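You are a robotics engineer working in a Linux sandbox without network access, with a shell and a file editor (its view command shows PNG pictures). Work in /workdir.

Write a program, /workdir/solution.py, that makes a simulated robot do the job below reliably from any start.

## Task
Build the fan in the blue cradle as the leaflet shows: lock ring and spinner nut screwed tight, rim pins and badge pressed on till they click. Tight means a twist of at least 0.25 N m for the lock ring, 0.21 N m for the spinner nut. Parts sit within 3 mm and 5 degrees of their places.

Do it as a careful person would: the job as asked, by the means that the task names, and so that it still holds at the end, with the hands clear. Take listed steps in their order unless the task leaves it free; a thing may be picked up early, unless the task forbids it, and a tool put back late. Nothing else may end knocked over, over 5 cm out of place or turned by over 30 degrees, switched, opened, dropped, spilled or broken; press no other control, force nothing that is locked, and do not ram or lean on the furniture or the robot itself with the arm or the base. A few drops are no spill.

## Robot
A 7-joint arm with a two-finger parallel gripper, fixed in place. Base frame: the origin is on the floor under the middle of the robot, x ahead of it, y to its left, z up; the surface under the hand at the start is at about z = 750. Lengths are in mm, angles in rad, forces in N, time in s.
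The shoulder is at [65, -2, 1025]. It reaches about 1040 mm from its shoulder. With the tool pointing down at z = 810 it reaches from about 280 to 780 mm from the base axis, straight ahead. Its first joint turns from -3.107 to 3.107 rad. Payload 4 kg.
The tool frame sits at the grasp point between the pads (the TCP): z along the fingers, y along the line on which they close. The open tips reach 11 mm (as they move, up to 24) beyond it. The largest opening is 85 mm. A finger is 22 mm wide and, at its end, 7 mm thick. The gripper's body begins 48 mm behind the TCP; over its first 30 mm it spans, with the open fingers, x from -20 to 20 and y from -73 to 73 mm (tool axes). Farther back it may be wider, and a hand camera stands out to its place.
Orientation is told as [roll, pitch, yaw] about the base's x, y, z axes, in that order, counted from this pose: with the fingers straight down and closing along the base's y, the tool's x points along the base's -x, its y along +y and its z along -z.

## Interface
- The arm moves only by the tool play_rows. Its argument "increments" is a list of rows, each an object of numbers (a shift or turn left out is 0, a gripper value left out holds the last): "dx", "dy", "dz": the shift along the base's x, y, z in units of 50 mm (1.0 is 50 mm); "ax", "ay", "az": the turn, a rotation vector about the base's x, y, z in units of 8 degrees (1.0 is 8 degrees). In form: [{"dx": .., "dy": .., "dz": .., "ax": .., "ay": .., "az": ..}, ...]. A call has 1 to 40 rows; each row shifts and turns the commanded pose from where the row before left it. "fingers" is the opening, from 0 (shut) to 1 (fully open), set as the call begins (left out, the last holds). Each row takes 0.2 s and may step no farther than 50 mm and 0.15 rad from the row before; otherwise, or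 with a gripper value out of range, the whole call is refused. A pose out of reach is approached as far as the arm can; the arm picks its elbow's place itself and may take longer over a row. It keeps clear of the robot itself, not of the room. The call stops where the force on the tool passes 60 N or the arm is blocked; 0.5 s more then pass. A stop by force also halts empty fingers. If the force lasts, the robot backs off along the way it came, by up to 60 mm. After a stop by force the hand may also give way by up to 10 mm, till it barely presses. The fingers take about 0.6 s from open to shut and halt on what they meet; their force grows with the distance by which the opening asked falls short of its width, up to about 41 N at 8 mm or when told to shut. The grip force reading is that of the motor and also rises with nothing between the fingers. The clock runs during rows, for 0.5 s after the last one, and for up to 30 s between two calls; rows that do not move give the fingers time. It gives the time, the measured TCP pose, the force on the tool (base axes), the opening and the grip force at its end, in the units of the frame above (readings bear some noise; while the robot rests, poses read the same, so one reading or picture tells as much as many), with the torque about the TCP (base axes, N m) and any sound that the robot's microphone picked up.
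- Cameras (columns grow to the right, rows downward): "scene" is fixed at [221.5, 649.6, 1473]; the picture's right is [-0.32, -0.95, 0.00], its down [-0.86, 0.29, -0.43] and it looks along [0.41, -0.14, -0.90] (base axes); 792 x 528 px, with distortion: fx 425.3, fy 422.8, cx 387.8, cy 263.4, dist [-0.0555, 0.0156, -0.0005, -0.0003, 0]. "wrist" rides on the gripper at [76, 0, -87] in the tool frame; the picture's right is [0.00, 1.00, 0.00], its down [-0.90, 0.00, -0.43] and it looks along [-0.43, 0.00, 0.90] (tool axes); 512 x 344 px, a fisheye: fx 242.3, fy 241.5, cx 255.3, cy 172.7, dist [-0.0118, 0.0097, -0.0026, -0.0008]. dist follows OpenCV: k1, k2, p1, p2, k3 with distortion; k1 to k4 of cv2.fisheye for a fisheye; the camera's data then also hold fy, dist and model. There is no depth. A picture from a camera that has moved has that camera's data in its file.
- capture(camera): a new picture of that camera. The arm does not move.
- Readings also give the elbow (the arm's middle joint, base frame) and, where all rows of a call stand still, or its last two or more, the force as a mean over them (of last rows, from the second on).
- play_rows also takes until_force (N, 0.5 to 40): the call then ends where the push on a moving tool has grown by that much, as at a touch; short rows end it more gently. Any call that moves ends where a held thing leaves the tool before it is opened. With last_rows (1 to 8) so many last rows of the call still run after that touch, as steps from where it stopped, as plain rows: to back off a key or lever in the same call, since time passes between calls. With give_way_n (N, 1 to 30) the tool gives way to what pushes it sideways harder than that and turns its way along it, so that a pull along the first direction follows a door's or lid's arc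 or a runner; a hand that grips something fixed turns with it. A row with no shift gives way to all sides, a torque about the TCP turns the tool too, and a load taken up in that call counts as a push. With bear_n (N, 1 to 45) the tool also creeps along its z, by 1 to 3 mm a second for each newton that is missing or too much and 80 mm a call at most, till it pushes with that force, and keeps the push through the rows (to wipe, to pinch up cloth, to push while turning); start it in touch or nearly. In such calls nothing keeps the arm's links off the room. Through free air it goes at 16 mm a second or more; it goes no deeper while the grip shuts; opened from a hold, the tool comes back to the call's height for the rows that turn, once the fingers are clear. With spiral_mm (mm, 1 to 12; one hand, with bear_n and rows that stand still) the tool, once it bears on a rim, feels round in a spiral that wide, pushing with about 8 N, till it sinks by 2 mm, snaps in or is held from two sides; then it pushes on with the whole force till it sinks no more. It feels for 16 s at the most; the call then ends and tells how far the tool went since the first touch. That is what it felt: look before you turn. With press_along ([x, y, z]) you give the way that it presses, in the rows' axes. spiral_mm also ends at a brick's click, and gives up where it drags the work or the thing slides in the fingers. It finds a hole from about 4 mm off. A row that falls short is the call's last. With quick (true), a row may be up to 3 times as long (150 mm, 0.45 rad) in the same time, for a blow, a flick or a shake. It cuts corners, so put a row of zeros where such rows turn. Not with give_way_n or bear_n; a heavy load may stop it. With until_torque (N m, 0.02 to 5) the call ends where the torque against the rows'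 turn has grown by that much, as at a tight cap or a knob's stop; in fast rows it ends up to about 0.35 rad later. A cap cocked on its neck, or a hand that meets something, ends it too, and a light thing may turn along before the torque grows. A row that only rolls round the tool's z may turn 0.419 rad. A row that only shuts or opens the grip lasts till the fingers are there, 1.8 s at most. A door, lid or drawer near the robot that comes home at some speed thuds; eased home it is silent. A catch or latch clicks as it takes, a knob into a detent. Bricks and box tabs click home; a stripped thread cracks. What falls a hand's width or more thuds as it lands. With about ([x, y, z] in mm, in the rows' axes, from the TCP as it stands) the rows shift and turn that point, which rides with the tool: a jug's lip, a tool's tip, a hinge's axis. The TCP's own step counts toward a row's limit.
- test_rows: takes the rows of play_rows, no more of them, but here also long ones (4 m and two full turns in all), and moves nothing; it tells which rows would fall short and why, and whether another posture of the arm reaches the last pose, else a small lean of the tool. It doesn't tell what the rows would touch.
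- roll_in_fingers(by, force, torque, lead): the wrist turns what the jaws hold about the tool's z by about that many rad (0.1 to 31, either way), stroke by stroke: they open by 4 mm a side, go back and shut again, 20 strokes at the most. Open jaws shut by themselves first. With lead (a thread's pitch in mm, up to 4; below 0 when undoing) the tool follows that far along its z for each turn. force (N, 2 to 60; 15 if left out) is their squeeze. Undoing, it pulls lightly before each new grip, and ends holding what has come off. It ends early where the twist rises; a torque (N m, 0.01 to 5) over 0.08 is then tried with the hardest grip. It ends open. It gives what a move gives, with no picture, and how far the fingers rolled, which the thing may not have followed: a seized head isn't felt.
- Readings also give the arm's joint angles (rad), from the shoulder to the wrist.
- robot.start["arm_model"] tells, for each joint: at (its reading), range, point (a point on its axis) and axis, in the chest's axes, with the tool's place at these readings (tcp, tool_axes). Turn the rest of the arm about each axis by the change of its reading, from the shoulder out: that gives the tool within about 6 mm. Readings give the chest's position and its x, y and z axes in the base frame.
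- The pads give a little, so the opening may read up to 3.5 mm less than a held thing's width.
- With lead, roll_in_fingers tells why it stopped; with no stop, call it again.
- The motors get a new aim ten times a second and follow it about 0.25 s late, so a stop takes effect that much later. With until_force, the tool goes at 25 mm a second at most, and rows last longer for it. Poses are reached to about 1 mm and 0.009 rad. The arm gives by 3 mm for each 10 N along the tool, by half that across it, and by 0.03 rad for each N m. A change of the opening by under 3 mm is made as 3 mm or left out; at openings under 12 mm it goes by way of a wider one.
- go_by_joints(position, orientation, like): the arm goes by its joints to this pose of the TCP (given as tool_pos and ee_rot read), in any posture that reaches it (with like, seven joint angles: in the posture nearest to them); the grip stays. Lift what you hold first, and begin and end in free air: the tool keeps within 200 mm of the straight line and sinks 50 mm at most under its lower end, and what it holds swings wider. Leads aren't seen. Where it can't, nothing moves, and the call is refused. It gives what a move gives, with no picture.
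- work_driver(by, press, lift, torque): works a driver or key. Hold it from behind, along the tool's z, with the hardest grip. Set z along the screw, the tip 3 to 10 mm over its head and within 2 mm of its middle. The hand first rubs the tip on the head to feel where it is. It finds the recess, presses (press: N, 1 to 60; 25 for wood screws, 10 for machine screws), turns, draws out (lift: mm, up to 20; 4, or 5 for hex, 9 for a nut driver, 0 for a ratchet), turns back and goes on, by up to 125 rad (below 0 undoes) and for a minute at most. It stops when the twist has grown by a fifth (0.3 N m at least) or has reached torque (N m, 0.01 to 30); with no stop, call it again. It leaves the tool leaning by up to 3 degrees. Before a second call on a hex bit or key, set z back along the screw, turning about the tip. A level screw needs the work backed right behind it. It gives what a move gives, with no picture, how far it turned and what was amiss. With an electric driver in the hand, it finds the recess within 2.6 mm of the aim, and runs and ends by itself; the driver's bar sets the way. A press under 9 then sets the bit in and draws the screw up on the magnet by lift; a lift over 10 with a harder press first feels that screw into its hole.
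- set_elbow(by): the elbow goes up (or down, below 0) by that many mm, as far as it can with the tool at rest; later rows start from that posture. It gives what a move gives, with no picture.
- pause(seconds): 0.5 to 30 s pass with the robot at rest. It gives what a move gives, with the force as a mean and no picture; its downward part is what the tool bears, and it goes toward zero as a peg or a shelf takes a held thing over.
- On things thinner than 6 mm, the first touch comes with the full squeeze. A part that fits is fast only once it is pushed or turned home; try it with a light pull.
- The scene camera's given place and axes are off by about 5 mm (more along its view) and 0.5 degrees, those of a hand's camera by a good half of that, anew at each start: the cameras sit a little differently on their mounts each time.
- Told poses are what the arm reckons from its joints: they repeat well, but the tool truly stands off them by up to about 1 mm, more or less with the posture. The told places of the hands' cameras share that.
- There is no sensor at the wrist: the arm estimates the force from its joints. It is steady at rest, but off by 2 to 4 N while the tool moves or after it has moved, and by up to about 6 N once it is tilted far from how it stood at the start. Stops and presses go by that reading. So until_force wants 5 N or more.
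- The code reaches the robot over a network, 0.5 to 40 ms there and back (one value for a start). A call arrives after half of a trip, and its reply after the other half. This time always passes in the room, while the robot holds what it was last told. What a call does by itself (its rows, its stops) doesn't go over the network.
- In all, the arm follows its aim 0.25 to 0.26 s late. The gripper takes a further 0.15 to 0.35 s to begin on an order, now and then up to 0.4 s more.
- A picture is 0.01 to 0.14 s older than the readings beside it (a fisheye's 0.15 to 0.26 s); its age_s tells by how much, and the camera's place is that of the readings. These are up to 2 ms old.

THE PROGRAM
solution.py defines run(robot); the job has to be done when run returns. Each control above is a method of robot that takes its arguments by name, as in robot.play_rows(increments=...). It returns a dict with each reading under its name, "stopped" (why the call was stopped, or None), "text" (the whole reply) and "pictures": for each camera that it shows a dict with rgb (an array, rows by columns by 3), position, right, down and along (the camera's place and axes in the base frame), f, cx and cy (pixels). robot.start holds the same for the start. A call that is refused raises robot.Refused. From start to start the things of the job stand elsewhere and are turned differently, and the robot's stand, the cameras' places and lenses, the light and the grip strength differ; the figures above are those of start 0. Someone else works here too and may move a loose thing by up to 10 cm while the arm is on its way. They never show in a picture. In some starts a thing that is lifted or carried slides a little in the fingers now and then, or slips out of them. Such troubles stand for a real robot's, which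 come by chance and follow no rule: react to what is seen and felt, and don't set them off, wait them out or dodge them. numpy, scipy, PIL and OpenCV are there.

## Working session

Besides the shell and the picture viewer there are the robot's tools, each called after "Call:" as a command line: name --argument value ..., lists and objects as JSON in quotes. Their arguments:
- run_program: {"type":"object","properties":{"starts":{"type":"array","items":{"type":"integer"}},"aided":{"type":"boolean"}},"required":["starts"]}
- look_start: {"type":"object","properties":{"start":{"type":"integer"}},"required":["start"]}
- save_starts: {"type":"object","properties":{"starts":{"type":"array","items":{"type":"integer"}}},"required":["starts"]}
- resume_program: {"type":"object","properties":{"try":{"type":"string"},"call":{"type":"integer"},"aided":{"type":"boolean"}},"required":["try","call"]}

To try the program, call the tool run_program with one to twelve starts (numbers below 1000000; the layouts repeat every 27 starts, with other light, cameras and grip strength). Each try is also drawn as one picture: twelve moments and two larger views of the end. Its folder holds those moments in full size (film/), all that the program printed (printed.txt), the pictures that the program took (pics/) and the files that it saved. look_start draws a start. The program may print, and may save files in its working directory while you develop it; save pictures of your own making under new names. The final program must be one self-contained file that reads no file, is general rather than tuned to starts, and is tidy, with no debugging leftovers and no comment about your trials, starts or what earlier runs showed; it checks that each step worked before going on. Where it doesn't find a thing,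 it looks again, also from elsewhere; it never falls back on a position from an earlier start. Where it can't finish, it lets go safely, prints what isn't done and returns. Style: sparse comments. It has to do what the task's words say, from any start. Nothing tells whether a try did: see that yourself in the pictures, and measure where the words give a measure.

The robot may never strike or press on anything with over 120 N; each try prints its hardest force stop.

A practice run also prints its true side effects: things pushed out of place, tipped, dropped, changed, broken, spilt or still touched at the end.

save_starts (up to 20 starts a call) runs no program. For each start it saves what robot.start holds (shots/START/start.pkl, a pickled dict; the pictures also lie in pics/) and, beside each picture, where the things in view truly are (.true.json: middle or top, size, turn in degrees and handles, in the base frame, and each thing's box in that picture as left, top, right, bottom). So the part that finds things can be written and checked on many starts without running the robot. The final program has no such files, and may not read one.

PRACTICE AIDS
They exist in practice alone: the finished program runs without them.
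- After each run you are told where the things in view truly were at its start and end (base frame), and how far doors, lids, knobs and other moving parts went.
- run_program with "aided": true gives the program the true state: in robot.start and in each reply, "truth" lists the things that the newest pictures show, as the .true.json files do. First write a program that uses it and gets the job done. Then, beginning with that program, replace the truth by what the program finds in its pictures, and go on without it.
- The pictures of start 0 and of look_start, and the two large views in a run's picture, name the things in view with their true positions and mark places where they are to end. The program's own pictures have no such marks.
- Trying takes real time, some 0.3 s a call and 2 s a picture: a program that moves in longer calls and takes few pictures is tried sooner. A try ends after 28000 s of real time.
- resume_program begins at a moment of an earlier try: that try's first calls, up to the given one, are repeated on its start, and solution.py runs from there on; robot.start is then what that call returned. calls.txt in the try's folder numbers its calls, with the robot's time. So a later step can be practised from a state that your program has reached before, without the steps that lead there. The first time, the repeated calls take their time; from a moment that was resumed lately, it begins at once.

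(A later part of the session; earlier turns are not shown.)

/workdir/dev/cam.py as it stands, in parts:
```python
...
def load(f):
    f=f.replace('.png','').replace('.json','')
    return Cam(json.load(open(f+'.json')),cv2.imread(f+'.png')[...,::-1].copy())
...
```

```bash
cd /workdir && cat src/a_geom.py src/b_arm.py src/e_cell.py
```

```text
"""Builds the desk fan in the blue cradle, step by step as the leaflet shows."""
import functools

import cv2
import numpy as np
from scipy import ndimage
from scipy.spatial.transform import Rotation

UP = np.array([0.0, 0.0, 1.0])
DOWN_POSE = np.diag([-1.0, 1.0, -1.0])
LENS = np.array([76.0, 0.0, -87.0])
DEG = np.pi / 180
BENCH = 750.0


class Trouble(Exception):
    """A step did not go as planned."""


# ---------------------------------------------------------------- geometry

def vec(*parts):
    return np.hstack(parts).astype(float)


def norm(v):
    return np.linalg.norm(v, axis=-1)


def unit(v):
    return v / np.maximum(norm(v), 1e-9)[..., None]


def wrap(angle, period=2 * np.pi):
    return (angle + period / 2) % period - period / 2


def heading(angle):
    angle = np.asarray(angle, float)
    return np.stack([np.cos(angle), np.sin(angle), np.zeros_like(angle)], -1)


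def bearing(v):
    return np.arctan2(v[1], v[0])


def turn(rotvec):
    return cv2.Rodrigues(np.asarray(rotvec, float))[0]


def rotvec(matrix):
    return Rotation.from_matrix(matrix).as_rotvec()


def spin(angle):
    c, s = np.cos(angle), np.sin(angle)
    return np.array([[c, -s, 0], [s, c, 0], [0, 0, 1.0]])


def attitude(side, lean=0.0):
    """Fingers down with the camera toward `side`; a lean points the fingers that way too."""
    return spin(side + np.pi) @ turn([0, lean, 0]) @ DOWN_POSE


def tip_reach(width):
    """How far the fingertips reach beyond the TCP at this opening."""
    return np.sqrt(57.5 ** 2 - (37 - (85 - width) / 2) ** 2) - 33.4


# ---------------------------------------------------------------- the arm

class Arm:
    """Moves the tool and keeps track of the pose last commanded."""

    def __init__(self, robot):
        self.robot = robot
        model, chest = robot.start["arm_model"], vec(robot.start["chest position"])
        points = np.array(model["point"])
        self.shoulder = chest + vec(points[0, :2], points[1, 2])
        self.links = [norm(points[3] - points[1]), norm(points[5] - points[3]), norm(model["tcp"] - points[5])]
        self.longest = sum(self.links[:2]) - 8
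        self.opening, self.sounds = 85.0, ""
        self.note(robot.start)
        self.resync()

    def note(self, reply):
        self.reply = reply
        self.p = vec(reply["tool_pos"])
        self.R = Rotation.from_euler("xyz", reply["ee_rot"]).as_matrix() @ DOWN_POSE
        self.force = vec(reply.get("mean force", reply["force"]))
        self.width = reply["width"]
        self.sounds += str(reply.get("heard", ""))
        return reply

    def clicked(self):
        """Whether something has clicked home and not come off again since `sounds` was cleared."""
        return max(self.sounds.rfind("snap"), self.sounds.rfind("click")) > self.sounds.rfind("pop")

    def resync(self):
        self.aim_p, self.aim_R, self.samples = self.p.copy(), self.R.copy(), 1

    @staticmethod
    def rows(p, R, poses):
        rows = []
        for q, Q in poses:
            step = vec((q - p) / 50, rotvec(Q @ R.T) / (8 * DEG))
            rows.append(dict(zip(("dx", "dy", "dz", "ax", "ay", "az"), map(float, step))))
            p, R = q, Q
        return rows

    def play(self, poses, width=None, free=True, **options):
        """Runs through the poses; tells whether the last one was reached without a stop."""
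        if width is not None:
            self.opening = float(np.clip(width, 0, 85))
            options["fingers"] = self.opening / 85
        for i in range(0, len(poses), 40):
            part = poses[i:i + 40]
            reply = self.note(self.robot.play_rows(increments=self.rows(self.aim_p, self.aim_R, part), **options))
            if reply["stopped"] or "out of reach" in reply["text"]:
                self.resync()
                return False
            self.aim_p, self.aim_R = part[-1]
        miss = self.p - self.aim_p
        if free and norm(miss) > 4:
            self.resync()
            return False
        if free:
            self.samples += 1
            share = max(1 / self.samples, 0.1)
            self.aim_p = self.aim_p + share * miss
            self.aim_R = turn(share * rotvec(self.R @ self.aim_R.T)) @ self.aim_R
        return True

    @staticmethod
    def line(p, R, q, Q, step=45.0):
        swing = rotvec(Q @ R.T)
        count = int(max(1, np.ceil(norm(q - p) / step), np.ceil(norm(swing) / 0.14)))
        return [(p + (q - p) * t, turn(swing * t) @ R) for t in np.arange(1, count + 1) / count]

    def move(self, p, R=None, step=45.0, **options):
        R = self.aim_R if R is None else R
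        return self.play(self.line(self.aim_p, self.aim_R, vec(p), R, step), **options)

    def shift(self, by, step=45.0, **options):
        return self.move(self.aim_p + by, step=step, **options)

    def feel(self, by, force=6.0, step=2.0):
        """Moves till something is touched; tells whether it was."""
        by = vec(by)
        return not self.shift(by, step=max(step, norm(by) / 39), until_force=force, free=False)

    def grip(self, width):
        if width != self.opening:
            self.play([(self.aim_p, self.aim_R)], width=width, free=False)

    def rest(self, seconds=0.5):
        self.note(self.robot.pause(seconds=seconds))

    def span(self, p, R):
        return norm(p - self.links[2] * R[:, 2] - self.shoulder)

    def posture(self, p, R):
        """The joint angles for a pose with the elbow straight up, and the wrist's distance."""
        upper, fore, hand = self.links
        d = p - hand * R[:, 2] - self.shoulder
        span = norm(d)
        out = unit(vec(d[:2], 0))
        rise = np.arcsin(d[2] / span) + np.arccos(np.clip((upper ** 2 + span ** 2 - fore ** 2) / (2 * upper * span), -1, 1))
        along = unit(d - upper * (np.cos(rise) * out + np.sin(rise) * UP))
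        hinge = np.cross(UP, out)
        under = np.cross(hinge, along)
        roll = wrap(np.arctan2(R[:, 2] @ hinge, R[:, 2] @ under), np.pi)
        bend = np.arctan2(R[:, 2] @ (np.cos(roll) * under + np.sin(roll) * hinge), R[:, 2] @ along)
        axis = np.cos(roll) * hinge - np.sin(roll) * under
        twist = np.arctan2(axis @ R[:, 0], -axis @ R[:, 1])
        return vec(bearing(out), np.pi / 2 - rise, 0, rise - np.arctan2(along[2], along @ out), -roll, bend, twist), span

    def ease(self, p, R):
        """How comfortably a pose is reached: below 0 it is not, 1 is plenty."""
        q, span = self.posture(p, R)
        unflipped = (q[5] * np.cos(q[4]) - 0.2 * abs(q[5] * np.sin(q[4])) + 0.06) / 0.25
        return min(1.0, (sum(self.links[:2]) - 10 - span) / 40, (span - 238) / 40,
                   (1.98 - abs(q[5])) / 0.2, (2.85 - abs(q[6])) / 0.3, unflipped)

    def polar(self, p, R, roll=None):
        d = p - self.shoulder
        azimuth = bearing(d)
        local = spin(-azimuth) @ R
        axis = np.cross(-UP, local[:, 2])
        lean = unit(axis) * np.arctan2(norm(axis), -local[2, 2])
        roll = self.posture(p, R)[0][6] if roll is None else roll
        return vec(azimuth, norm(d[:2]), p[2], lean[:2], roll + wrap(bearing((turn(-lean) @ local)[:, 0]) - roll))

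    def from_polar(self, c):
        p = vec(self.shoulder[:2], c[2]) + c[1] * heading(c[0])
        return p, spin(c[0]) @ turn(vec(c[3:5], 0)) @ attitude(c[5])

    def arc(self, a, b, step=45.0):
        """Poses from a to b, both as polar() gives them, round the robot's base."""
        d = b - a
        length = norm(vec(d[0] * max(a[1], b[1]), d[1:3]))
        swing = abs(d[0] + d[5]) + norm(d[3:5]) + abs(d[0]) * max(norm(a[3:5]), norm(b[3:5]))
        count = int(np.ceil(max(length / step, swing / 0.135) - 1e-3))
        return [self.from_polar(a + d * t / count) for t in range(1, count + 1)]

    def raise_elbow(self):
        """Undoes the elbow's drift to the side."""
        wrist = self.p - self.links[2] * self.R[:, 2] - self.shoulder
        if abs((self.reply["elbow"] - self.shoulder) @ unit(np.cross(UP, wrist))) > 45:
            self.note(self.robot.set_elbow(by=80))
            self.resync()


# ---------------------------------------------------------------- getting about and finding things

HOVER = 40.0


def tool_for(hold, p, R):
    """The tool's pose that brings a thing held like `hold` to p, R."""
    tool = R @ hold[1].T
    return p - tool @ hold[0], tool


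class Cell:
    """The arm among the things on the bench."""

    def __init__(self, robot):
        self.robot, self.arm = robot, Arm(robot)
        self.mount = np.zeros(6)
        self.things, self.spots = [], []
        self.cradle = self.rack = self.held = self.grasp = self.hold = None

    def all(self, kind):
        return [thing for thing in self.things if thing.kind is kind]

    def held_pose(self):
        return self.arm.p + self.arm.R @ self.hold[0], self.arm.R @ self.hold[1]

    def room(self, points, ignore=(), enough=30.0, extra=()):
        """The gap between the points and the things, if it is less than enough."""
        gap = enough
        for thing in (*self.things, *extra):
            if thing is not self.held and thing not in ignore:
                near = norm(points - thing.p) < np.hypot(thing.kind.radius, thing.kind.height) + max(gap, 0)
                if near.any():
                    gap = min(gap, thing.distance(points[near]).min())
        return gap

    def clearance(self, p, R, enough=30.0):
        """The gap that the hand, with what it holds, leaves to the things and the bench."""
        skin = hand_skin(self.grasp.width if self.held else self.arm.opening)
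        if self.held:
            skin = np.vstack([skin, self.held.kind.skin @ self.hold[1].T + self.hold[0]])
        points = skin @ R.T + p
        return min(self.room(points, enough=enough), points[:, 2].min() - BENCH)

    def route(self, p, R, margin=16.0):
        """The lowest clear way to a pose: up, round the base and down."""
        arm, room = self.arm, functools.partial(self.clearance, enough=margin + 3)
        a, b = arm.polar(arm.aim_p, arm.aim_R, arm.reply["joint angles"][6]), arm.polar(p, R)
        leaving, arriving = (min(margin, room(*pose) - 3) for pose in ((arm.aim_p, arm.aim_R), (p, R)))
        across = min(margin, max(leaving, arriving) + 6) if norm(p - arm.aim_p) < 60 else margin
        for cost in range(16):
            for pull in range(min(cost, 4) + 1):
                over = [c.copy() for c in (a, b)]
                for c in over:
                    c[1], c[2] = min(c[1], max(c[1] - 25 * pull ** 1.7, 380)), max(a[2], b[2]) + 22 * (cost - pull)
                legs = [arm.arc(c, d) for c, d in zip([a, *over], [*over, b])]
                if all(arm.span(*pose) < arm.longest and room(*pose) >= need
                       for i, need in ((1, across), (0, leaving), (2, arriving)) for pose in legs[i]):
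                    return sum(legs, []) or [(p, R)]
        raise Trouble("no clear way")

    def travel(self, p, R):
        arm = self.arm
        for _ in range(3):
            arm.play(self.route(p, R))
            if arm.reply["stopped"]:
                raise Trouble(f"stopped on the way ({arm.reply['stopped']})")
            arm.raise_elbow()
            if norm(arm.p - p) < 4 and norm(rotvec(arm.R @ R.T)) < 0.04:
                return
        raise Trouble("a pose was not reached")

    def look(self):
        arm = self.arm
        arm.rest()
        return View(self.robot.capture(camera="wrist")["pictures"]["wrist"], self.mount, arm.p, arm.R, arm.width)

    def look_down(self, target, height, side):
        """A picture from over a place, or from as near to that as the arm gets with ease."""
        inward = unit(vec((self.arm.shoulder - target)[:2], 0))
        for back in range(0, 500, 25):
            for lean in (25 * DEG, 12 * DEG, 40 * DEG):
                R = attitude(side, lean)
                p = target + back * inward + height * UP - R @ LENS
                if self.arm.ease(p, R) > 0.3 and self.room(hand_skin(85) @ R.T + p) > 25:
                    self.travel(p, R)
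                    return self.look()
        raise Trouble("no place to look from")

    def overviews(self, shift=0.0):
        cradle = self.cradle
        self.arm.grip(85)
        return [self.look_down(cradle.p + cradle.R @ vec(shift, v + shift, 0), 400, cradle.yaw) for v in (350, 0, -350)]

    def chart(self, views, pitch=2.5):
        return Chart(views, self.cradle.p + 60 * self.cradle.R[:, 0], self.cradle.yaw, (340, 620), pitch)

    def find_cradle(self):
        arm, views = self.arm, []
        start = bearing(arm.p - arm.shoulder)
        for step in (-15, -45, -75, 15, -105, 45, -135):
            self.travel(*arm.from_polar(vec(start + step * DEG, 330, 1080, 0, -0.44, 0)))
            views.append(self.look())
            found = Chart(views, arm.shoulder, 0, (750, 750), 5).peaks(CRADLE.marks, CRADLE.turns, 60, 1)
            if found and found[0][0] > (0.45 if len(views) < 3 else 0.2):
                return Thing(CRADLE, found[0][1], spin(found[0][2]))
        raise Trouble("the cradle was not found")

    def find_leaflet(self, views):
        chart = self.chart(views, 5)
        found = chart.peaks(LEAFLET.marks, self.cradle.yaw + np.arange(-42, 43, 3) * DEG, 100, 1)
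        if found and found[0][0] > 0.4:
            _, edge, yaw = found[0]
            R = spin(yaw) @ turn([0, 26 * DEG, 0])
            self.things = [thing for thing in self.things if thing.kind is not LEAFLET]
            self.things.append(Thing(LEAFLET, edge + 96 * R[:, 0], R))

    def calibrate(self, overview):
        """Measures the cradle and the camera's mounting from pictures all round."""
        seed, views = self.cradle, [overview]
        middle = seed.p + seed.R @ vec(-72, 0, 165)
        outward = bearing(middle - self.arm.shoulder)
        stands = [(middle, outward + a * DEG, 0) for a in (-140, -47, 47, 140)]
        stands += [(middle + s * 90 * seed.R[:, 1], seed.yaw + s * 70 * DEG, 20 * DEG) for s in (1, -1)]
        for p, side, lean in stands:
            if self.arm.ease(p, attitude(side, lean)) > 0:
                self.travel(p, attitude(side, lean))
                views.append(self.look())

        def scene(x):
            p, R = seed.p + x[6:9], spin(seed.yaw + x[9])
            for view in views:
                view.remount(x[:6])
            return [(view, kind.pieces, q, R) for view in views for kind, q in ((CRADLE, p), (RACK, p + R @ RACK_AT))]

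        x, quality = solve(scene, [4, 4, 5, 0.01, 0.01, 0.01, 10, 10, 0, 0.1], (12, 10, 8, 6, 4, 3, 2, 2))
        if quality < 0.65:
            raise Trouble("the cradle could not be measured")
        self.mount = x[:6]
        self.cradle, self.rack = (Thing(kind, *item[2:]) for kind, item in zip((CRADLE, RACK), scene(x)))
        self.things = self.all(LEAFLET) + [self.cradle, self.rack]
        return views[1:]

    def search(self, chart, kind, count, but=None):
        """The likeliest things of a kind on a chart, leaving out what is known already, except `but`."""
        found = []
        for score, spot, yaw in chart.peaks(kind.marks, kind.turns, max(11, kind.radius), 2 * count + 10):
            middle = (spot + UP * max(kind.middle, 6))[None]
            others = [thing for thing in self.things if thing is not but and thing.kind not in (CRADLE, RACK)]
            views = sorted((view for view in chart.views if view.sees(middle)), key=lambda view: norm(view.eye - spot))
            if score > 0.3 and views and all(thing.distance(middle)[0] > 0 for thing in others):
                quality, thing = recognise(views[:4], kind, spot, yaw, self.room(middle, [but]) < 17)
                found.append((score * quality, thing))
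        kept = []
        for worth, thing in sorted(found, key=lambda item: -item[0]):
            if worth > 0.33 and all(norm(thing.middle - other.middle) > 9 for other in kept):
                kept.append(thing)
        return kept[:count]

    def survey(self):
        """Finds the cradle, the leaflet, all parts and the places where parts may be put down."""
        self.things = []
        self.cradle = self.find_cradle()
        views = self.overviews()
        self.find_leaflet(views)
        for _, spot, yaw in self.chart(views).peaks(CRADLE.marks, self.cradle.yaw + np.arange(-6, 7) * DEG, 60, 1):
            self.cradle = Thing(CRADLE, spot, spin(yaw))
        views += self.calibrate(views[1])
        for shift in (-70, 70, None):
            for view in views:
                view.remount(self.mount)
            chart = self.chart(views)
            for kind, count in PARTS.items():
                if len(self.all(kind)) < count:
                    self.things += self.search(chart, kind, count - len(self.all(kind)))
            if shift is None or all(len(self.all(kind)) == count for kind, count in PARTS.items()):
                break
            views = self.overviews(shift)
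        self.find_leaflet(views[:3])
        bare = chart.match([("bench", disc(0, 30, 0), True)], 0)[::10, ::10].ravel() > 0.75
        spots = chart.grid[::10, ::10].reshape(-1, 3)
        for thing in self.things:
            bare |= thing.loose & (norm(spots - thing.p) < thing.kind.radius + 15)
        local = (spots - self.cradle.p) @ self.cradle.R
        self.spots = spots[bare & (local[:, 0] > RACK_AT[0] - 15) & (np.abs(local[:, 1]) < 470)]

    def locate(self, thing):
        """Measures a loose thing from where the hand stands; tells whether it was still there."""
        if not thing.loose:
            p, _, quality = fit([self.look()], PIN.pieces[:1], thing.p, thing.R, (0.7, 0.7, 0.3, 0, 0, 0), (3, 2, 2))
            thing.loose = quality < 0.3
            thing.p = thing.p if thing.loose else p
            return not thing.loose
        propped = self.room(thing.middle[None], [thing]) < 17
        quality, seen = recognise([self.look()], thing.kind, thing.middle, thing.yaw, propped)
        others = [other for other in self.all(thing.kind) if other is not thing]
        if quality < 0.5 or any(norm(other.middle - seen.middle) < 9 for other in others):
            return False
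        thing.p, thing.R = seen.p, seen.R
        return True

    def seek(self, thing):
        """Finds a thing again: near its last place first, then on the whole bench."""
        self.arm.grip(85)
        place = vec(thing.p[:2], BENCH)
        outward = bearing(place - self.arm.shoulder)
        for shift in (None, 0, -70, 70):
            if shift is None:
                views = [self.look_down(place, 320, outward + a) for a in (-0.6, 0.6)]
                chart = Chart(views, place, 0, (150 + thing.kind.radius,) * 2)
            else:
                chart = self.chart(self.overviews(shift))
            for seen in self.search(chart, thing.kind, 1, thing):
                thing.p, thing.R = seen.p, seen.R
                return
        raise Trouble(f"the {thing.kind.name} is not to be found")
```

```bash
cd /workdir && cat src/d_parts.py && cat dev/spy2.py dev/x11.py dev/x12.py dev/t15.py dev/build.sh dev/sum.sh dev/show.sh; cat /tmp/t.py
```

```text
# ---------------------------------------------------------------- the parts

PALE, BLACK, GOLD, RUST, HOLE = (1, -0.3, 0), (0.3, -1, -0.8), (1, 0, -0.6), (1, 0, -0.3), (-1, -0.3, 0)
SIXTH = np.pi / 3
LUG_CIRCLE = 114.0


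def sixfold(points, mix, **options):
    return [Piece(points @ spin(i * SIXTH).T, mix, **options) for i in range(6)]


def drum(radius, low, high):
    return radius, radius, radius, low, high


class Kind:
    """A sort of thing.

    pieces: its outlines; bulk: rounded prisms that hold it; marks: its colours as seen from above;
    period: the turn after which it looks the same, if it is not round; pinch: width, height and opening.
    """

    def __init__(self, name, pieces, bulk, marks=(), period=0, pinch=(0, 0, 0)):
        self.name, self.pieces, self.bulk, self.marks = name, pieces, np.array(bulk, float), marks
        self.turns = np.arange(0, max(period, 1), 4) * DEG
        self.width, self.level, self.opening = pinch
        self.radius = np.hypot(*(self.bulk[:, :2] - self.bulk[:, 2:3]).T).max() + self.bulk[:, 2].max()
        self.height = self.bulk[:, 4].max()
        self.middle = self.bulk[0, 3:].mean()
        self.skin = np.vstack([rounded(x, y, r, np.linspace(low, high, int(high - low) // 25 + 2))
                               for x, y, r, low, high in bulk])


MOTOR = Kind(
    "motor",
    [Piece(rounded(27.8, 24.8, 7.8, (0, 60)), (0.6, -1, -0.5)),
     Piece(rings((18.3, 60), (18.3, 63.2), count=6), (1, 1, 1), solid=False, keep=lambda p, n: p[:, 2] < 62),
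     Piece(rings((13.6, 63), (13.6, 79)), (1, 1, 1), solid=False, keep=lambda p, n: p[:, 2] > 70, weight=0.4),
     Piece(rings((4, 79), (4, 126), count=12), None)],
    [(28, 25, 7, 0, 60), drum(14, 60, 79), drum(4, 79, 126)],
    [("dark", around(np.vstack([patch((21, 26), (-18, 18), 60), patch((-20, 20), (20, 23), 60)]), 2), True),
     ("white", disc(7, 12, 75), True)], 180, (27.5, 65, 50))
REAR_GUARD = Kind(
    "rear guard",
    [Piece(rings((36, 0), (36, 4)), BLACK, solid=False),
     Piece(rings((18.2, 1.7), count=6), (-0.3, 1, 0.8), solid=False, weight=2),
     Piece(rings((105.7, 31.5), (105.7, 39.7), count=72), BLACK),
     *sixfold(block((105, 121.8), (-10.6, 10.6), (31.5, 43.5)), BLACK, weight=2)],
    [drum(60, 0, 12), drum(100, 10, 32), drum(122, 31, 44)],
    [("dark", disc(101, 105, 36), True), ("dark", disc(22, 34, 4), True), ("dark", disc(0, 12, 4), False),
     ("dark", around(patch((108, 120), (-8, 8), 40), 6), True)], 60, (6, 30, 26))
RING = Kind(
    "lock ring",
    [Piece(rings((24.5, 0), (24.5, 14)), PALE), Piece(rings((14.05, 14)), HOLE, solid=False)],
    [drum(25, 0, 14)],
    [("white", disc(16, 22, 14), True), ("white", disc(33, 39, 7), False), ("white", disc(0, 4, 14), False)],
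    pinch=(49, 2.5, 66))
COLLAR = Kind(
    "shaft collar",
    [Piece(rings((8.7, 10)), GOLD, solid=False), Piece(rings((4.2, 10)), HOLE, solid=False),
     Piece(rings((8.8, 0), (8.8, 10)), BLACK, solid=False, keep=lambda p, n: p[:, 2] < 1, weight=0.4)],
    [drum(9, 0, 10)],
    [("yellow", disc(5, 8, 10), True), ("yellow", disc(13, 18, 7), False)], pinch=(17.5, 2, 30))
BLADE = np.array([(x, y, 11.7 + 0.2 * y - 0.04 * x) for x, y in (
    (33, 24), (49, 46.5), (60, 50.7), (70, 46.5), (79.5, 36), (86, 20), (87.5, 4.5), (82.5, -13.5), (72, -24.5),
    (58, -27), (41, -22))])
IMPELLER = Kind(
    "impeller",
    [Piece(rings((20.9, 21.8)), RUST, solid=False), Piece(rings((4.2, 21.8)), HOLE, solid=False, weight=3),
     *[Piece(BLADE @ spin(2 * i * SIXTH).T, RUST, solid=False, keep=lambda p, n: norm(p[:, :2]) > 44, weight=0.2)
       for i in range(3)]],
    [drum(90, 0, 22)],
    [("orange", disc(8, 19, 22), True), ("orange", around(patch((50, 78), (-16, 38), 12), 3), True),
     ("orange", around(patch((50, 78), (-9, 9), 12) @ spin(-71 * DEG), 3), False)], 120, (41.5, 12.5, 50))
NUT = Kind(
    "spinner nut", [Piece(rings((14.4, 0), (14.4, 18.3), (11.5, 22)), BLACK)], [drum(15, 0, 22)],
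    [("dark", disc(0, 11, 14), True), ("dark", disc(22, 28, 7), False)], pinch=(29.5, 5, 44))
FRONT_GUARD = Kind(
    "front guard",
    [Piece(rings((21.8, 42), (21.8, 57.3)), BLACK), Piece(rings((6.5, 57), (6.5, 64), count=12), None),
     Piece(rings((105.3, 0), (105.3, 8), count=72), BLACK, solid=False, keep=lambda p, n: p[:, 2] < 1, weight=0.3),
     *sixfold(block((108, 122), (-7.5, 7.5), (4,)), (1, 0, 0), solid=False, weight=2,
              keep=lambda p, n: norm(p[:, :2]) > 111),
     *sixfold(rings((2.65, 4), count=16) + vec(LUG_CIRCLE, 0, 0), (-1, 0, 0), solid=False, weight=2)],
    [drum(122, 0, 4), drum(105.5, 0, 20), drum(92, 20, 36), drum(66, 36, 44), drum(22, 42, 64)],
    [("dark", disc(101, 105, 4), True), ("dark", disc(9, 19, 57), True),
     ("bench", around(patch((109, 120), (-5, 5), 4), 6), False)], 60, (43.5, 46, 64))
PIN = Kind(
    "rim pin",
    [Piece(rings((6.4, 0), (6.4, 10.9), count=24), GOLD),
     Piece(rings((2.4, 0), (2.4, -9.2), (1.3, -10.7), count=12), GOLD, weight=2)],
    [drum(6.5, 0, 11), drum(2.5, -11, 0)],
    [("yellow", disc(0, 5, 7), True), ("yellow", disc(19, 24, 7), False)], pinch=(13, 1.8, 22))
BADGE = Kind(
    "badge",
    [Piece(rings((20.8, 0), (20.8, 9.8), (19.8, 11)), GOLD),
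     Piece(rings((13.2, 11)), (1, 0.5, 0), solid=False), Piece(rings((14.8, 11)), (-1, -0.5, 0), solid=False)],
    [drum(21, 0, 11)],
    [("yellow", disc(0, 18, 11), True), ("yellow", disc(26, 32, 7), False)], pinch=(41.5, 2, 58))
PARTS = {IMPELLER: 1, REAR_GUARD: 1, FRONT_GUARD: 1, MOTOR: 1, BADGE: 1, RING: 1, NUT: 1, COLLAR: 1, PIN: 6}

RACK_AT = vec(-170, 0, 0)
RACK_HOLES = [vec(0, 34 * (i - 2.5), 16) for i in range(6)]
RACK = Kind(
    "rack",
    [Piece(rounded(15.15, 100.1, 5, (16,)), (0, -0.5, 1), solid=False),
     *[Piece(rings((2.4, 0), count=16) + hole, (0, 0, -1), solid=False, weight=3) for hole in RACK_HOLES]],
    [(15.2, 100.2, 5, 0, 16)])
CRADLE = Kind(
    "cradle",
    [Piece(block((-37.35, 37.35), (-40.35, 40.35), (10, 36)), (-1, 0, 1)),
     Piece(rounded(60, 65, 10.7, (0, 10)), PALE, solid=False, keep=lambda p, n: p[:, 2] > 5)],
    [(60, 65, 10, 0, 10), (55, 60, 6, 10, 14), (37.5, 40.5, 1, 10, 36)],
    [("blue", around(np.vstack([patch((29, 35), (-36, 36), 36), patch((-33, 33), (32, 38), 36)]), 2), True),
     ("blue", patch((-11, 11), (-95, 95), 16) + RACK_AT, True), ("white", around(patch((-50, 50), (50, 60), 10), 2), True)],
    360)
LEAFLET = Kind(
    "leaflet", [], [(100, 215, 1, 0, 300)],
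    [("white", patch((4, 14), (-200, 200), 10), True), ("bench", patch((-20, -8), (-200, 200), 0), True),
     ("bench", np.vstack([patch((0, 16), (230, 250), 0), patch((0, 16), (-250, -230), 0)]), True)])
FAN = Kind("fan", [], [drum(60, 0, 82), drum(124, 80, 130), drum(92, 130, 146), drum(66, 146, 180)])


class Thing:
    def __init__(self, kind, p, R):
        self.kind, self.p, self.R = kind, p, R
        self.loose = kind in PARTS

    @property
    def middle(self):
        return self.p + self.kind.middle * self.R[:, 2]

    @property
    def yaw(self):
        return bearing(self.R[:, 1]) - np.pi / 2

    @property
    def tilt(self):
        return np.arccos(np.clip(self.R[2, 2], -1, 1))

    def distance(self, points):
        local = ((points - self.p) @ self.R)[:, None]
        half, radius, (low, high) = self.kind.bulk[:, :2], self.kind.bulk[:, 2], self.kind.bulk[:, 3:].T
        q = np.abs(local[..., :2]) - half + radius[:, None]
        aside = norm(np.maximum(q, 0)) + np.minimum(q.max(-1), 0) - radius
        above = np.maximum(low - local[..., 2], local[..., 2] - high)
        return (np.hypot(np.maximum(aside, 0), np.maximum(above, 0)) + np.minimum(np.maximum(aside, above), 0)).min(1)


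def resting(kind, spot, yaw, tilt=0.0):
    """The pose of a thing on the bench with its middle over `spot` and its foot tipped toward `yaw`."""
    R = spin(yaw) @ turn([0, -tilt, 0])
    return vec((spot - kind.middle * R[:, 2])[:2], BENCH - (kind.skin @ R[2]).min()), R


def fit_resting(views, kind, spot, yaw, tilt=0.0):
    """Fits a thing that lies on the bench; gives the fit's quality and the thing."""
    def pose(x):
        return resting(kind, spot + vec(x[:2], 0), yaw + x[2], tilt + x[3])

    slack = [4, 4, 0.2 * (len(kind.turns) > 1 or np.sin(tilt) > 0.02), 0.12 * (abs(wrap(tilt, np.pi / 2)) > 0.02)]
    x, quality = solve(lambda x: [(view, kind.pieces, *pose(x)) for view in views], slack, (6, 4, 3, 2, 2))
    return quality, Thing(kind, *pose(x))


def recognise(views, kind, spot, yaw, propped=False):
    """The best of the ways in which a thing may lie at a spot; a pin may be propped up on a neighbour."""
    def worth(found):
        quality, thing = found
        if kind is not PIN:
            return quality
        return quality + np.mean([view.overlap(kind.pieces, thing.p, thing.R, "yellow") for view in views])

    def best(stances):
        return max((fit_resting(views, kind, spot, *stance) for stance in stances), key=worth)

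    if kind is not PIN:
        return best([(yaw + a * DEG,) for a in ((-12, 0, 12, 78, 90, 102) if kind is MOTOR else (0,))])
    flat = best([(a * DEG, np.pi / 2) for a in range(0, 360, 30)])
    yaw = flat[1].yaw
    raised = best([(yaw, np.pi)] + [(yaw + a, 115 * DEG) for a in (-0.3, 0, 0.3) if propped])
    return raised if worth(raised) > worth(flat) + 0.08 and raised[1].tilt > 100 * DEG else flat


def loft(*sections):
    """Points on a solid given by rectangles (x0, x1, y0, y1, z)."""
    points = []
    for a, b in zip(sections, sections[1:]):
        for x0, x1, y0, y1, z in np.linspace(a, b, int(abs(a[4] - b[4])) // 12 + 2):
            xs, ys = np.linspace(x0, x1, int(x1 - x0) // 7 + 2), np.linspace(y0, y1, int(y1 - y0) // 12 + 2)
            points += [block(xs, (y0, y1), (z,)), block((x0, x1), ys, (z,))]
    return np.unique(np.vstack(points), axis=0)


HAND_BODY = np.vstack([
    loft((-20, 20, -20, 20, -48), (-28, 28, -34, 34, -78)), loft((66, 97, -17, 17, -79), (40, 99, -20, 20, -120)),
    loft((35, 82, -46, 46, -132), (35, 82, -46, 46, -167)), loft((-59, -30, -21, 21, -79), (-59, -30, -21, 21, -121)),
    rings(*((39 if z > -160 else 50, z) for z in range(-85, -370, -25)), count=16)])


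@functools.lru_cache(maxsize=None)
def hand_skin(width):
    """Points all over the hand, in tool axes."""
    gap, tip = width / 2, tip_reach(width)
    finger = loft((-11, 11, gap, gap + 8, tip), (-11, 11, gap, gap + 13, tip - 12), (-11, 11, gap, gap + 15, tip - 37),
                  (-20, 20, gap + 1, gap + 31, tip - 42), (-20, 20, 15, 58 + 0.35 * gap, -66), (-20, 20, 15, 60, -85))
    return np.vstack([finger, finger * [1, -1, 1], HAND_BODY])


def pinch(spot, side, lean, width):
    """The tool's pose with the pads' lowest edge at `spot`, shut on something that wide."""
    R = attitude(side, lean)
    edge = vec(-np.clip(lean / 0.06, -9, 9), 0, tip_reach(width))
    return spot - R @ edge + UP * (11 - abs(edge[0])) * abs(np.sin(lean)), R
TRUE = {'fan motor': MOTOR, 'dished rear guard': REAR_GUARD, 'shaft collar': COLLAR, 'small impeller': IMPELLER, 'small front guard': FRONT_GUARD,
        'lock ring': RING, 'spinner nut': NUT, 'centre badge': BADGE, 'rim pin': PIN, 'leaflet': LEAFLET}
_J = [None]
def rel(p): c = _J[0].cradle; return ((p - c.p) @ c.R).round(1) if c else p
def _show(x):
    if isinstance(x, Thing): return f'{x.kind.name}@{rel(x.p)}y{x.yaw / DEG:.0f}t{x.tilt / DEG:.0f}'
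    if isinstance(x, Kind): return x.name
    if isinstance(x, Grip): return f'grip(side {bearing(x.R[:, 0]) / DEG:.0f} lean {np.arccos(-x.R[2, 2].clip(-1, 1)) / DEG:.0f} cost {x.cost:.1f})'
    if isinstance(x, (tuple, list)): return '(' + ' '.join(filter(None, map(_show, x[:8]))) + ')' if len(x) < 14 else ''
    if isinstance(x, np.ndarray): return str(rel(x) if x.shape == (3,) and x[2] > 700 else x) if x.ndim == 1 else ''
    if isinstance(x, (float, np.floating)): return f'{x:.2f}'
    return str(x) if isinstance(x, (str, int, bool, np.bool_)) or x is None else ''
def trace(cls, *names):
    for name in names:
        def wrap_(f, name=name):
            @functools.wraps(f)
            def g(self, *a, **k):
                _J[0] = self; t = _time.process_time(); args = _show(a)
                try: r = f(self, *a, **k)
                except Trouble as e:
                    log(f'{name}{args} TROUBLE {e}'); raise
                log(f'{name}{args} -> {_show(r)} [{_time.process_time() - t:.1f}s]'); return r
            return g
        if hasattr(cls, name): setattr(cls, name, wrap_(getattr(cls, name)))
trace(Job, 'find_cradle', 'search', 'seek', 'plan', 'plan_move', 'put_down', 'recover', 'lower', 'inspect', 'press')
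_recognise, _fit = recognise, fit
def recognise(views, kind, spot, yaw, *a):
    q, t = _recognise(views, kind, spot, yaw, *a)
    if len(views) == 1 and norm(views[0].eye - spot) < 280:
        log(f'  seen {_show(t)} q{q:.2f} moved {(t.middle - spot)[:2]}'); snap(views[0], [(kind.pieces, t.p, t.R)], kind.name)
    return q, t
def fit(views, pieces, p, R, slack, *a, **k):
    p2, R2, q = _fit(views, pieces, p, R, slack, *a, **k)
    name = [n for n, kd in _KINDS.items() if kd.pieces and any(x is y for x in pieces for y in kd.pieces)]
    ax = k.get('axes', a[1] if len(a) > 1 else _J[0].cradle.R)
    log(f'  fit {name[0] if name else ""} at {rel(p2)} d{(p2 - p) @ ax} r{rotvec(R2 @ R.T) @ ax / DEG} q{q:.2f} -> s{_shot[0] + 1}'); snap(views[0], [(pieces, p2, R2)], 'fit ' + (name[0] if name else ''))
    return p2, R2, q
def truth_near(job, p, r=30):
    for t in job.robot.truth or []:
        if norm(vec(t['centre']) - p) < r: log('   TRUTH', t['name'], rel(vec(t['centre'])), t['yaw'], t['tilt'], t['foot_top_z'])
def slip(self):
    p, R = self.held_pose(); k = self.held.kind
    c = p + R @ vec((-6.3, 4.6) if k is IMPELLER else (0, 0), 0 if k is PIN else k.height / 2)
    ts = [t for t in self.robot.truth or [] if TRUE.get(t['name']) is k]
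    if ts:
        t = min(ts, key=lambda t: norm(vec(t['centre']) - c)); d = (vec(t['centre']) - c) @ self.arm.R * ([0, 0, 1] if k is IMPELLER else [1, 1, .3] if k is REAR_GUARD else 1)
        log(f"   HOLD {k.name} truth-believed (tool) {d.round(1)} tilt {t['tilt']} vs {np.arccos(R[2, 2].clip(-1, 1)) / DEG:.0f}", 'SLID' if norm(d) > 2.5 else '')
def peek(self):
    fit([self.look()], self.held.kind.pieces, *self.held_pose(), (3, .5, 3, .03, .1, .05), axes=self.arm.R); slip(self)
Job.peek = peek
Job.bias = lambda self, lug: 0
_attempt = Job.attempt
def attempt(self, step, *a):
    log('>> STEP', step.__name__, _show(a), 't', self.robot.last['time']); r = _attempt(self, step, *a)
    checkpoint(self, step.__name__ + ''.join(_show(x).replace(' ', '') for x in a)); return r
Job.attempt = attempt
trace(Job, 'rack_pin', 'fit_motor', 'put_on', 'confirm', 'screw_on', 'fit_pin', 'fit_badge', 'clear_way', 'survey')
def run(robot):
    job = Job(Spy(robot))
    try:
        job.build()
    except Exception:
        log(_tb.format_exc()); print(_tb.format_exc())
    if job.robot.truth and job.foot is not None:
        job.look()
        for t in job.robot.truth:
            if t['name'] != 'leaflet': log('   END', t['name'], rel(vec(t['centre'])), t['yaw'], t['tilt'])
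BIAS = [(-1.2, 0), (1.2, 0), (0, 1.2), (-1, -1), (1, -1), (-1.4, 0)]
def bias(self, lug):
    a = self.one(FRONT_GUARD).yaw + lug * SIXTH
    return BIAS[lug][0] * heading(a) + BIAS[lug][1] * heading(a + np.pi / 2)
Job.bias = bias
_press = Job.press
def press(self, tip, p, limit):
    arm = self.arm; out = vec((p - self.foot)[:2], 0) / LUG_CIRCLE; ax = np.array([out, np.cross(UP, out), UP]); rows = []; move = Arm.move
    def note(): rows.append('%.1f,%.1f,%.1f:%.0f' % (*ax @ (arm.p + arm.R @ tip - p), arm.force[2]))
    def spy(*a, **k): r = move(*a, **k); note(); return r
    note(); Arm.move = spy
    try: return _press(self, tip, p, limit)
    finally: Arm.move = move; log('   PRESS', ' '.join(rows))
Job.press = press
def run(robot):
    job = restore(robot, '033_start14', 'fit_front_guard'); _J[0] = job; job.arm.sounds = ''
    try:
        for lug in range(6): job.attempt(job.fit_pin, lug)
        job.attempt(job.fit_badge)
    except Exception: log(_tb.format_exc())
    job.look()
    for t in job.robot.truth:
        if 'pin' in t['name'] or 'badge' in t['name']: log('   END', t['name'], rel(vec(t['centre'])), t['yaw'], t['tilt'])
import sys,pickle,json,os; os.chdir('/tmp'); sys.path.insert(0,'/workdir')
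import solution as S
from solution import *
class Rb:
    Refused=Exception
    def __init__(s,n): s.start=pickle.load(open(f'/workdir/shots/{n}/start.pkl','rb'))
lay=pickle.load(open('/workdir/dev/lay.pkl','rb'))
def world(s):
    job=Job(Rb(s)); C,a=lay[s]; a=45*round(a/45)*DEG; C=vec(C,BENCH)
    job.cradle=Thing(CRADLE,C,spin(a)); job.rack=Thing(RACK,C+spin(a)@RACK_AT,spin(a)); job.things=[job.cradle,job.rack]
    R=spin(a)@turn([0,26*DEG,0]); job.things.append(Thing(LEAFLET,C+spin(a)@vec(205,-120,0)+96*R[:,0],R))
    for t in json.load(open(f'/workdir/shots/{s}/pics/000_scene.true.json'))['things']:
        k=TRUE[t['name']]; y=t['yaw']*DEG; c=vec(t['centre'])
        if k is LEAFLET: continue
        if k is IMPELLER: c=c+spin(y)@vec(-6.3,4.6,0)
        if k is PIN:
            if 100<t['tilt']<150: y+=2.6
            c=c-5.5*heading(y)*np.sin(t['tilt']*DEG)
        job.things.append(Thing(k,*resting(k,c,y,t['tilt']*DEG*(k is PIN))))
    g=np.array([C+spin(a)@vec(u,v,0) for u in range(-180,300,25) for v in range(-450,451,25)]); job.spots=g
    S._J[0]=job
    return job
if __name__=='__main__':
  import time
  for s in [int(x) for x in sys.argv[1:]] or [x for x in range(27) if x in lay]:
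    job=world(s); out=''; t0=time.time(); rack=job.rack
    holes=[rack.p+rack.R@h for h in RACK_HOLES]; todo=job.all(PIN)
    for rnd in range(3):
      for pin in list(todo):
        for k in range(2):
            pl=job.plan(pin,standing_grip(pin),[(h+6*UP,spin(a)) for h in holes for a in SIDES],ignore=[rack])
            if pl:
                pin.p,pin.R,pin.loose=pl[1][0]-6*UP,pl[1][1],False; holes=[h for h in holes if norm(h-pin.p)>1]; todo.remove(pin); out+='R'; break
            pl=job.plan_move(pin,standing_grip)
            if not pl: out+='x'; break
            out+='m'; t=Thing(PIN,*pl[1]); pin.p,pin.R=resting(PIN,t.middle,t.yaw,np.pi/2)
    print(s,out,[rel(p.p).tolist() for p in todo],round(time.time()-t0))
#!/bin/bash
# usage: build.sh [experiment.py ...]
cd /workdir
cat src/*.py > dev/lib.py
if [ -n "$1" ]; then cat src/*.py dev/dbg.py "$@" > solution.py; else cp dev/lib.py solution.py; fi
python -m py_compile solution.py
#!/bin/bash
# one summary per run folder
for d in /workdir/runs/$1*; do echo "=== $(basename $d): $(tail -1 $d/printed.txt | cut -c1-200)"; grep -E "TROUBLE|SLID|Error|REFUSED|heard: [^s]|^seek|-> False" $d/log.txt | grep -v "^rack_pin.*cannot be reached" | sed -E 's/ +/ /g; s/\[ /[/g; s/\. / /g; s/ \]/]/g; s/ m\[[^]]*\]//' | cut -c1-${2:-170} | uniq -c | sed -E 's/^ +1 //' | head -${3:-14}; done
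#!/bin/bash
# compact log
grep -vE "^  #.* g[0-9.]+ $|set_ \{'by'|^search\(|^plan(_move)?\(.*grip\(side.*\]$|^put_down.*None" /workdir/runs/$1/log.txt | sed -E 's/stopped in row ([0-9]+): the force on the tool changed by as much as was asked.*/TOUCH@\1/; s/np\.float64//g; s/ \{\}$//; s/ m\[[^]]*\]//; s/ \[[0-9.]+s\]$//; s/ +/ /g; s/\[ /[/g; s/\. / /g; s/ \]/]/g' | cut -c1-${2:-200}
import sys,os,pickle; os.chdir('/tmp'); sys.path.insert(0,'/workdir')
import solution as S
from solution import *
class Rb:
    Refused=Exception
    start=pickle.load(open('/workdir/shots/14/start.pkl','rb'))
job=restore(Rb(),'035_start14','fit_pin1'); S._J[0]=job
g=job.one(FRONT_GUARD)
for pin in job.racked():
    r=job.ranked(pin,grips(pin)); print(rel(pin.p),len(r),[(round(w,2),S._show(x)) for w,x in r[:3]])
    for lug in range(2,6):
        hole=g.p+g.R@vec(LUG_CIRCLE*heading(lug*SIXTH)[:2],4)
        pl=job.plan(pin,grips(pin),[(hole,spin(g.yaw+lug*SIXTH+a)) for a in SIDES[::3]]); print('   ',lug,rel(hole),pl and S._show(pl[0]))
pin=job.racked()[0]
for x in grips(pin)[::6]:
    pts=hand_skin(22)@x.R.T+x.p
    print(S._show(x),round(job.arm.ease(x.p,x.R),2),round(job.arm.ease(x.p+40*UP,x.R),2),[(t.kind.name,round(t.distance(pts).min(),1)) for t in job.things if t is not pin and t.distance(pts).min()<3])
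```

```bash
cd /workdir && cat dev/dbg.py && python /tmp/t.py 2>&1 | tail -40; nproc; python - <<'E'
import pickle,numpy as np
lay=pickle.load(open('/workdir/dev/lay.pkl','rb'))
for k in sorted(lay): print(k,np.round(lay[k][0]),round(lay[k][1]),round(np.hypot(lay[k][0][0]-65,lay[k][0][1])),end=' | ')
E
```

```text
# ==== dev helpers
import pickle as _pk, time as _time, json as _json, os as _os, traceback as _tb
np.set_printoptions(precision=2, suppress=True, linewidth=200)
_LOG = open('log.txt', 'w')
def log(*a):
    print(*a, file=_LOG, flush=True)
def dump(name, obj):
    _pk.dump(obj, open(name + '.pkl', 'wb'))
_KEYS = ('time', 'tool_pos', 'ee_rot', 'force', 'wrist_torque', 'width', 'grip_force', 'joint angles', 'elbow', 'chest position', 'chest axes', 'truth')
class Spy:
    def __init__(self, robot, n=0):
        self._r, self.n, self.start, self.Refused = robot, n, robot.start, robot.Refused
        self.truth = robot.start.get('truth'); self.last = robot.start
    def __getattr__(self, name):
        f = getattr(self._r, name)
        def call(**k):
            self.n += 1
            try: r = f(**k)
            except self.Refused as e:
                log(f'  #{self.n} {name} REFUSED {e}'); raise
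            if r.get('truth'): self.truth = r['truth']
            if 'tool_pos' in r: self.last = r
            extra = [l for l in r['text'].split('\n') if l.split(':')[0] not in _KEYS and not l.startswith(('mean force', 'picture', 'wrist', 'scene', 'joints allow'))]
            opts = {a: (round(b, 2) if isinstance(b, float) else b) for a, b in k.items() if a not in ('increments', 'like', 'position', 'orientation')}
            if name != 'capture' and (name != 'pause' or extra):
                log(f"  #{self.n} {name[:4]}{len(k.get('increments', ''))or''} {opts or ''} t{r.get('time')} p{r.get('tool_pos')} f{r.get('mean force', r.get('force'))} m{r.get('wrist_torque')} w{r.get('width')} g{r.get('grip_force')}", ' | '.join(extra)[:400])
            return r
        return call
_KINDS = {k.name: k for k in list(globals().values()) if isinstance(k, Kind)}
class _P(_pk.Pickler):
    def persistent_id(self, o):
        if isinstance(o, Kind): return o.name
        if isinstance(o, Spy): return '@robot'
class _U(_pk.Unpickler):
    def persistent_load(self, i): return self.robot if i == '@robot' else _KINDS[i]
    def find_class(self, m, n): return globals()[n] if n in globals() and isinstance(globals()[n], type) else super().find_class(m, n)
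def _flat(o, seen):
    if isinstance(o, Kind): return ('@kind', o.name)
    if isinstance(o, Spy): return ('@robot',)
    if isinstance(o, View): return None
    if type(o).__name__ in globals() and hasattr(o, '__dict__') and not isinstance(o, np.ndarray):
        if id(o) not in seen:
            seen[id(o)] = None; seen[id(o)] = (type(o).__name__, {k: _flat(v, seen) for k, v in o.__dict__.items()})
        return ('@obj', id(o))
    if isinstance(o, list): return [_flat(v, seen) for v in o]
    if isinstance(o, dict): return {k: _flat(v, seen) for k, v in o.items() if k not in ('pictures',) and not isinstance(k, Kind)}
    return o
def checkpoint(job, name):
    seen = {}; root = _flat(job, seen)
    dump('ck_' + name, (root, seen, job.robot.n, job.robot.last['time'])); log(f'== checkpoint {name} call {job.robot.n} t={job.robot.last["time"]}')
def restore(robot, folder, name):
    root, seen, n, t = _pk.load(open(f'/workdir/runs/{folder}/ck_{name}.pkl', 'rb'))
    spy = Spy(robot, n); objs = {i: object.__new__(globals()[c]) for i, (c, _) in seen.items()}
    def un(o):
        if isinstance(o, tuple) and o and isinstance(o[0], str):
            if o[0] == '@kind': return _KINDS[o[1]]
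            if o[0] == '@robot': return spy
            if o[0] == '@obj': return objs[o[1]]
        if isinstance(o, list): return [un(v) for v in o]
        if isinstance(o, dict): return {k: un(v) for k, v in o.items()}
        return o
    for i, (c, d) in seen.items(): objs[i].__dict__.update(un(d))
    log('restored', name, n, t, robot.start.get('time'))
    return un(root)
_shot = [0]
def snap(view, items, tag, scale=2):
    im = cv2.resize(np.clip(view.rgb[..., ::-1], 0, 255).astype(np.uint8), None, fx=scale, fy=scale, interpolation=cv2.INTER_CUBIC)
    for pieces, p, R in items:
        m = edge_matches(view, pieces, p, R, 2)
        for a, b in zip(view.project(m[:, :3] @ R.T + p), m):
            ok = b[7] > .5 and abs((a - b[3:5]) @ b[5:7]) < .9
            cv2.circle(im, tuple(np.round(((a + .5) * scale - .5) * 8).astype(int)), 6, (0, 0, 255) if ok else (255, 0, 255), -1, cv2.LINE_AA, 3)
    _shot[0] += 1
    cv2.imwrite(f's{_shot[0]:02d}_{tag.replace(" ", "_")}.jpg', im)
[-169.8  -18.    16.2] 0 []
    2 [-97.2 -59.5 114.3] None
    3 [   2.5 -114.7  114.2] None
    4 [100.2 -55.8 113.8] None
    5 [ 98.   58.2 113.4] None
[-169.6  -50.3   15.9] 1 [(np.float64(1.09), 'grip(side -135 lean 0 cost 0.0)')]
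    2 [-97.2 -59.5 114.3] grip(side -135 lean 0 cost 0.0)
    3 [   2.5 -114.7  114.2] grip(side -135 lean 0 cost 0.0)
    4 [100.2 -55.8 113.8] None
    5 [ 98.   58.2 113.4] None
[-170.1   16.8   16. ] 1 [(np.float64(0.5), 'grip(side 135 lean 0 cost 0.0)')]
    2 [-97.2 -59.5 114.3] grip(side 135 lean 0 cost 0.0)
    3 [   2.5 -114.7  114.2] grip(side 135 lean 0 cost 0.0)
    4 [100.2 -55.8 113.8] None
    5 [ 98.   58.2 113.4] None
[-170.    84.7   16. ] 18 [(np.float64(1.31), 'grip(side 45 lean 0 cost 0.0)'), (np.float64(1.3), 'grip(side -90 lean 0 cost 0.0)'), (np.float64(1.27), 'grip(side 90 lean 0 cost 0.0)')]
    2 [-97.2 -59.5 114.3] grip(side 45 lean 0 cost 0.0)
    3 [   2.5 -114.7  114.2] grip(side 45 lean 0 cost 0.0)
    4 [100.2 -55.8 113.8] None
    5 [ 98.   58.2 113.4] None
grip(side -0 lean 0 cost 0.0) 0.48 0.85 [('rack', np.float64(2.3)), ('impeller', np.float64(-2.2)), ('front guard', np.float64(-9.1))]
grip(side 45 lean 0 cost 0.0) 0.44 0.81 [('rack', np.float64(2.3)), ('rear guard', np.float64(-4.4)), ('front guard', np.float64(-8.9)), ('rim pin', np.float64(-2.1)), ('rim pin', np.float64(2.5))]
grip(side 90 lean 0 cost 0.0) 0.35 0.72 [('rack', np.float64(2.3)), ('rear guard', np.float64(-4.4)), ('front guard', np.float64(2.0))]
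grip(side 135 lean 0 cost 0.0) 0.27 0.65 [('rack', np.float64(2.3)), ('rear guard', np.float64(-4.2)), ('front guard', np.float64(2.0)), ('rim pin', np.float64(2.8))]
grip(side 180 lean 0 cost 0.0) -0.59 -0.59 [('rack', np.float64(2.3))]
grip(side -135 lean 0 cost 0.0) 0.29 0.67 [('rack', np.float64(2.3)), ('rim pin', np.float64(0.4))]
grip(side -90 lean 0 cost 0.0) 0.38 0.75 [('rack', np.float64(2.3)), ('rear guard', np.float64(-4.4)), ('front guard', np.float64(2.1))]
grip(side -45 lean 0 cost 0.0) 0.46 0.82 [('rack', np.float64(2.3)), ('rear guard', np.float64(-4.3)), ('front guard', np.float64(2.0)), ('rim pin', np.float64(0.6))]
2
0 [558. 257.] 45 555 | 1 [450. 354.] 45 523 | 2 [345. 393.] 46 483 | 3 [472. 185.] 0 447 | 4 [428. 404.] 45 542 | 5 [372. 362.] 45 475 | 6 [405. 402.] 45 526 | 8 [488. 254.] 45 493 | 9 [482. 320.] 45 526 | 10 [481. 324.] 44 527 | 11 [413. 401.] 44 531 | 12 [348. 387.] 45 479 | 13 [336. 386.] 45 472 | 14 [469. -22.] -1 405 | 15 [488. 244.] 45 488 | 16 [334. 397.] 45 480 | 17 [262. 463.] 45 503 | 18 [493. 274.] 45 508 | 19 [266. 461.] 45 502 | 20 [414. 453.] 45 571 | 21 [412. 399.] 46 529 | 22 [475. 184.] 0 449 | 23 [419. 462.] 45 581 | 24 [388. 355.] 45 479 | 25 [546. 330.] 45 583 | 26 [424. 329.] 0 487 | 27 [560. 251.] 45 554 | 28 [451. 360.] 45 528 | 29 [346. 396.] 45 485 | 30 [469. 183.] 0 444 | 31 [430. 393.] 45 536 | 32 [385. 353.] 45 476 | 33 [408. 393.] 46 521 | 34 [482. 314.] 45 522 | 35 [484. 248.] 45 487 | 36 [486. 314.] 45 525 | 37 [485. 324.] 45 530 | 38 [414. 393.] 45 525 | 39 [340. 389.] 45 476 | 
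```

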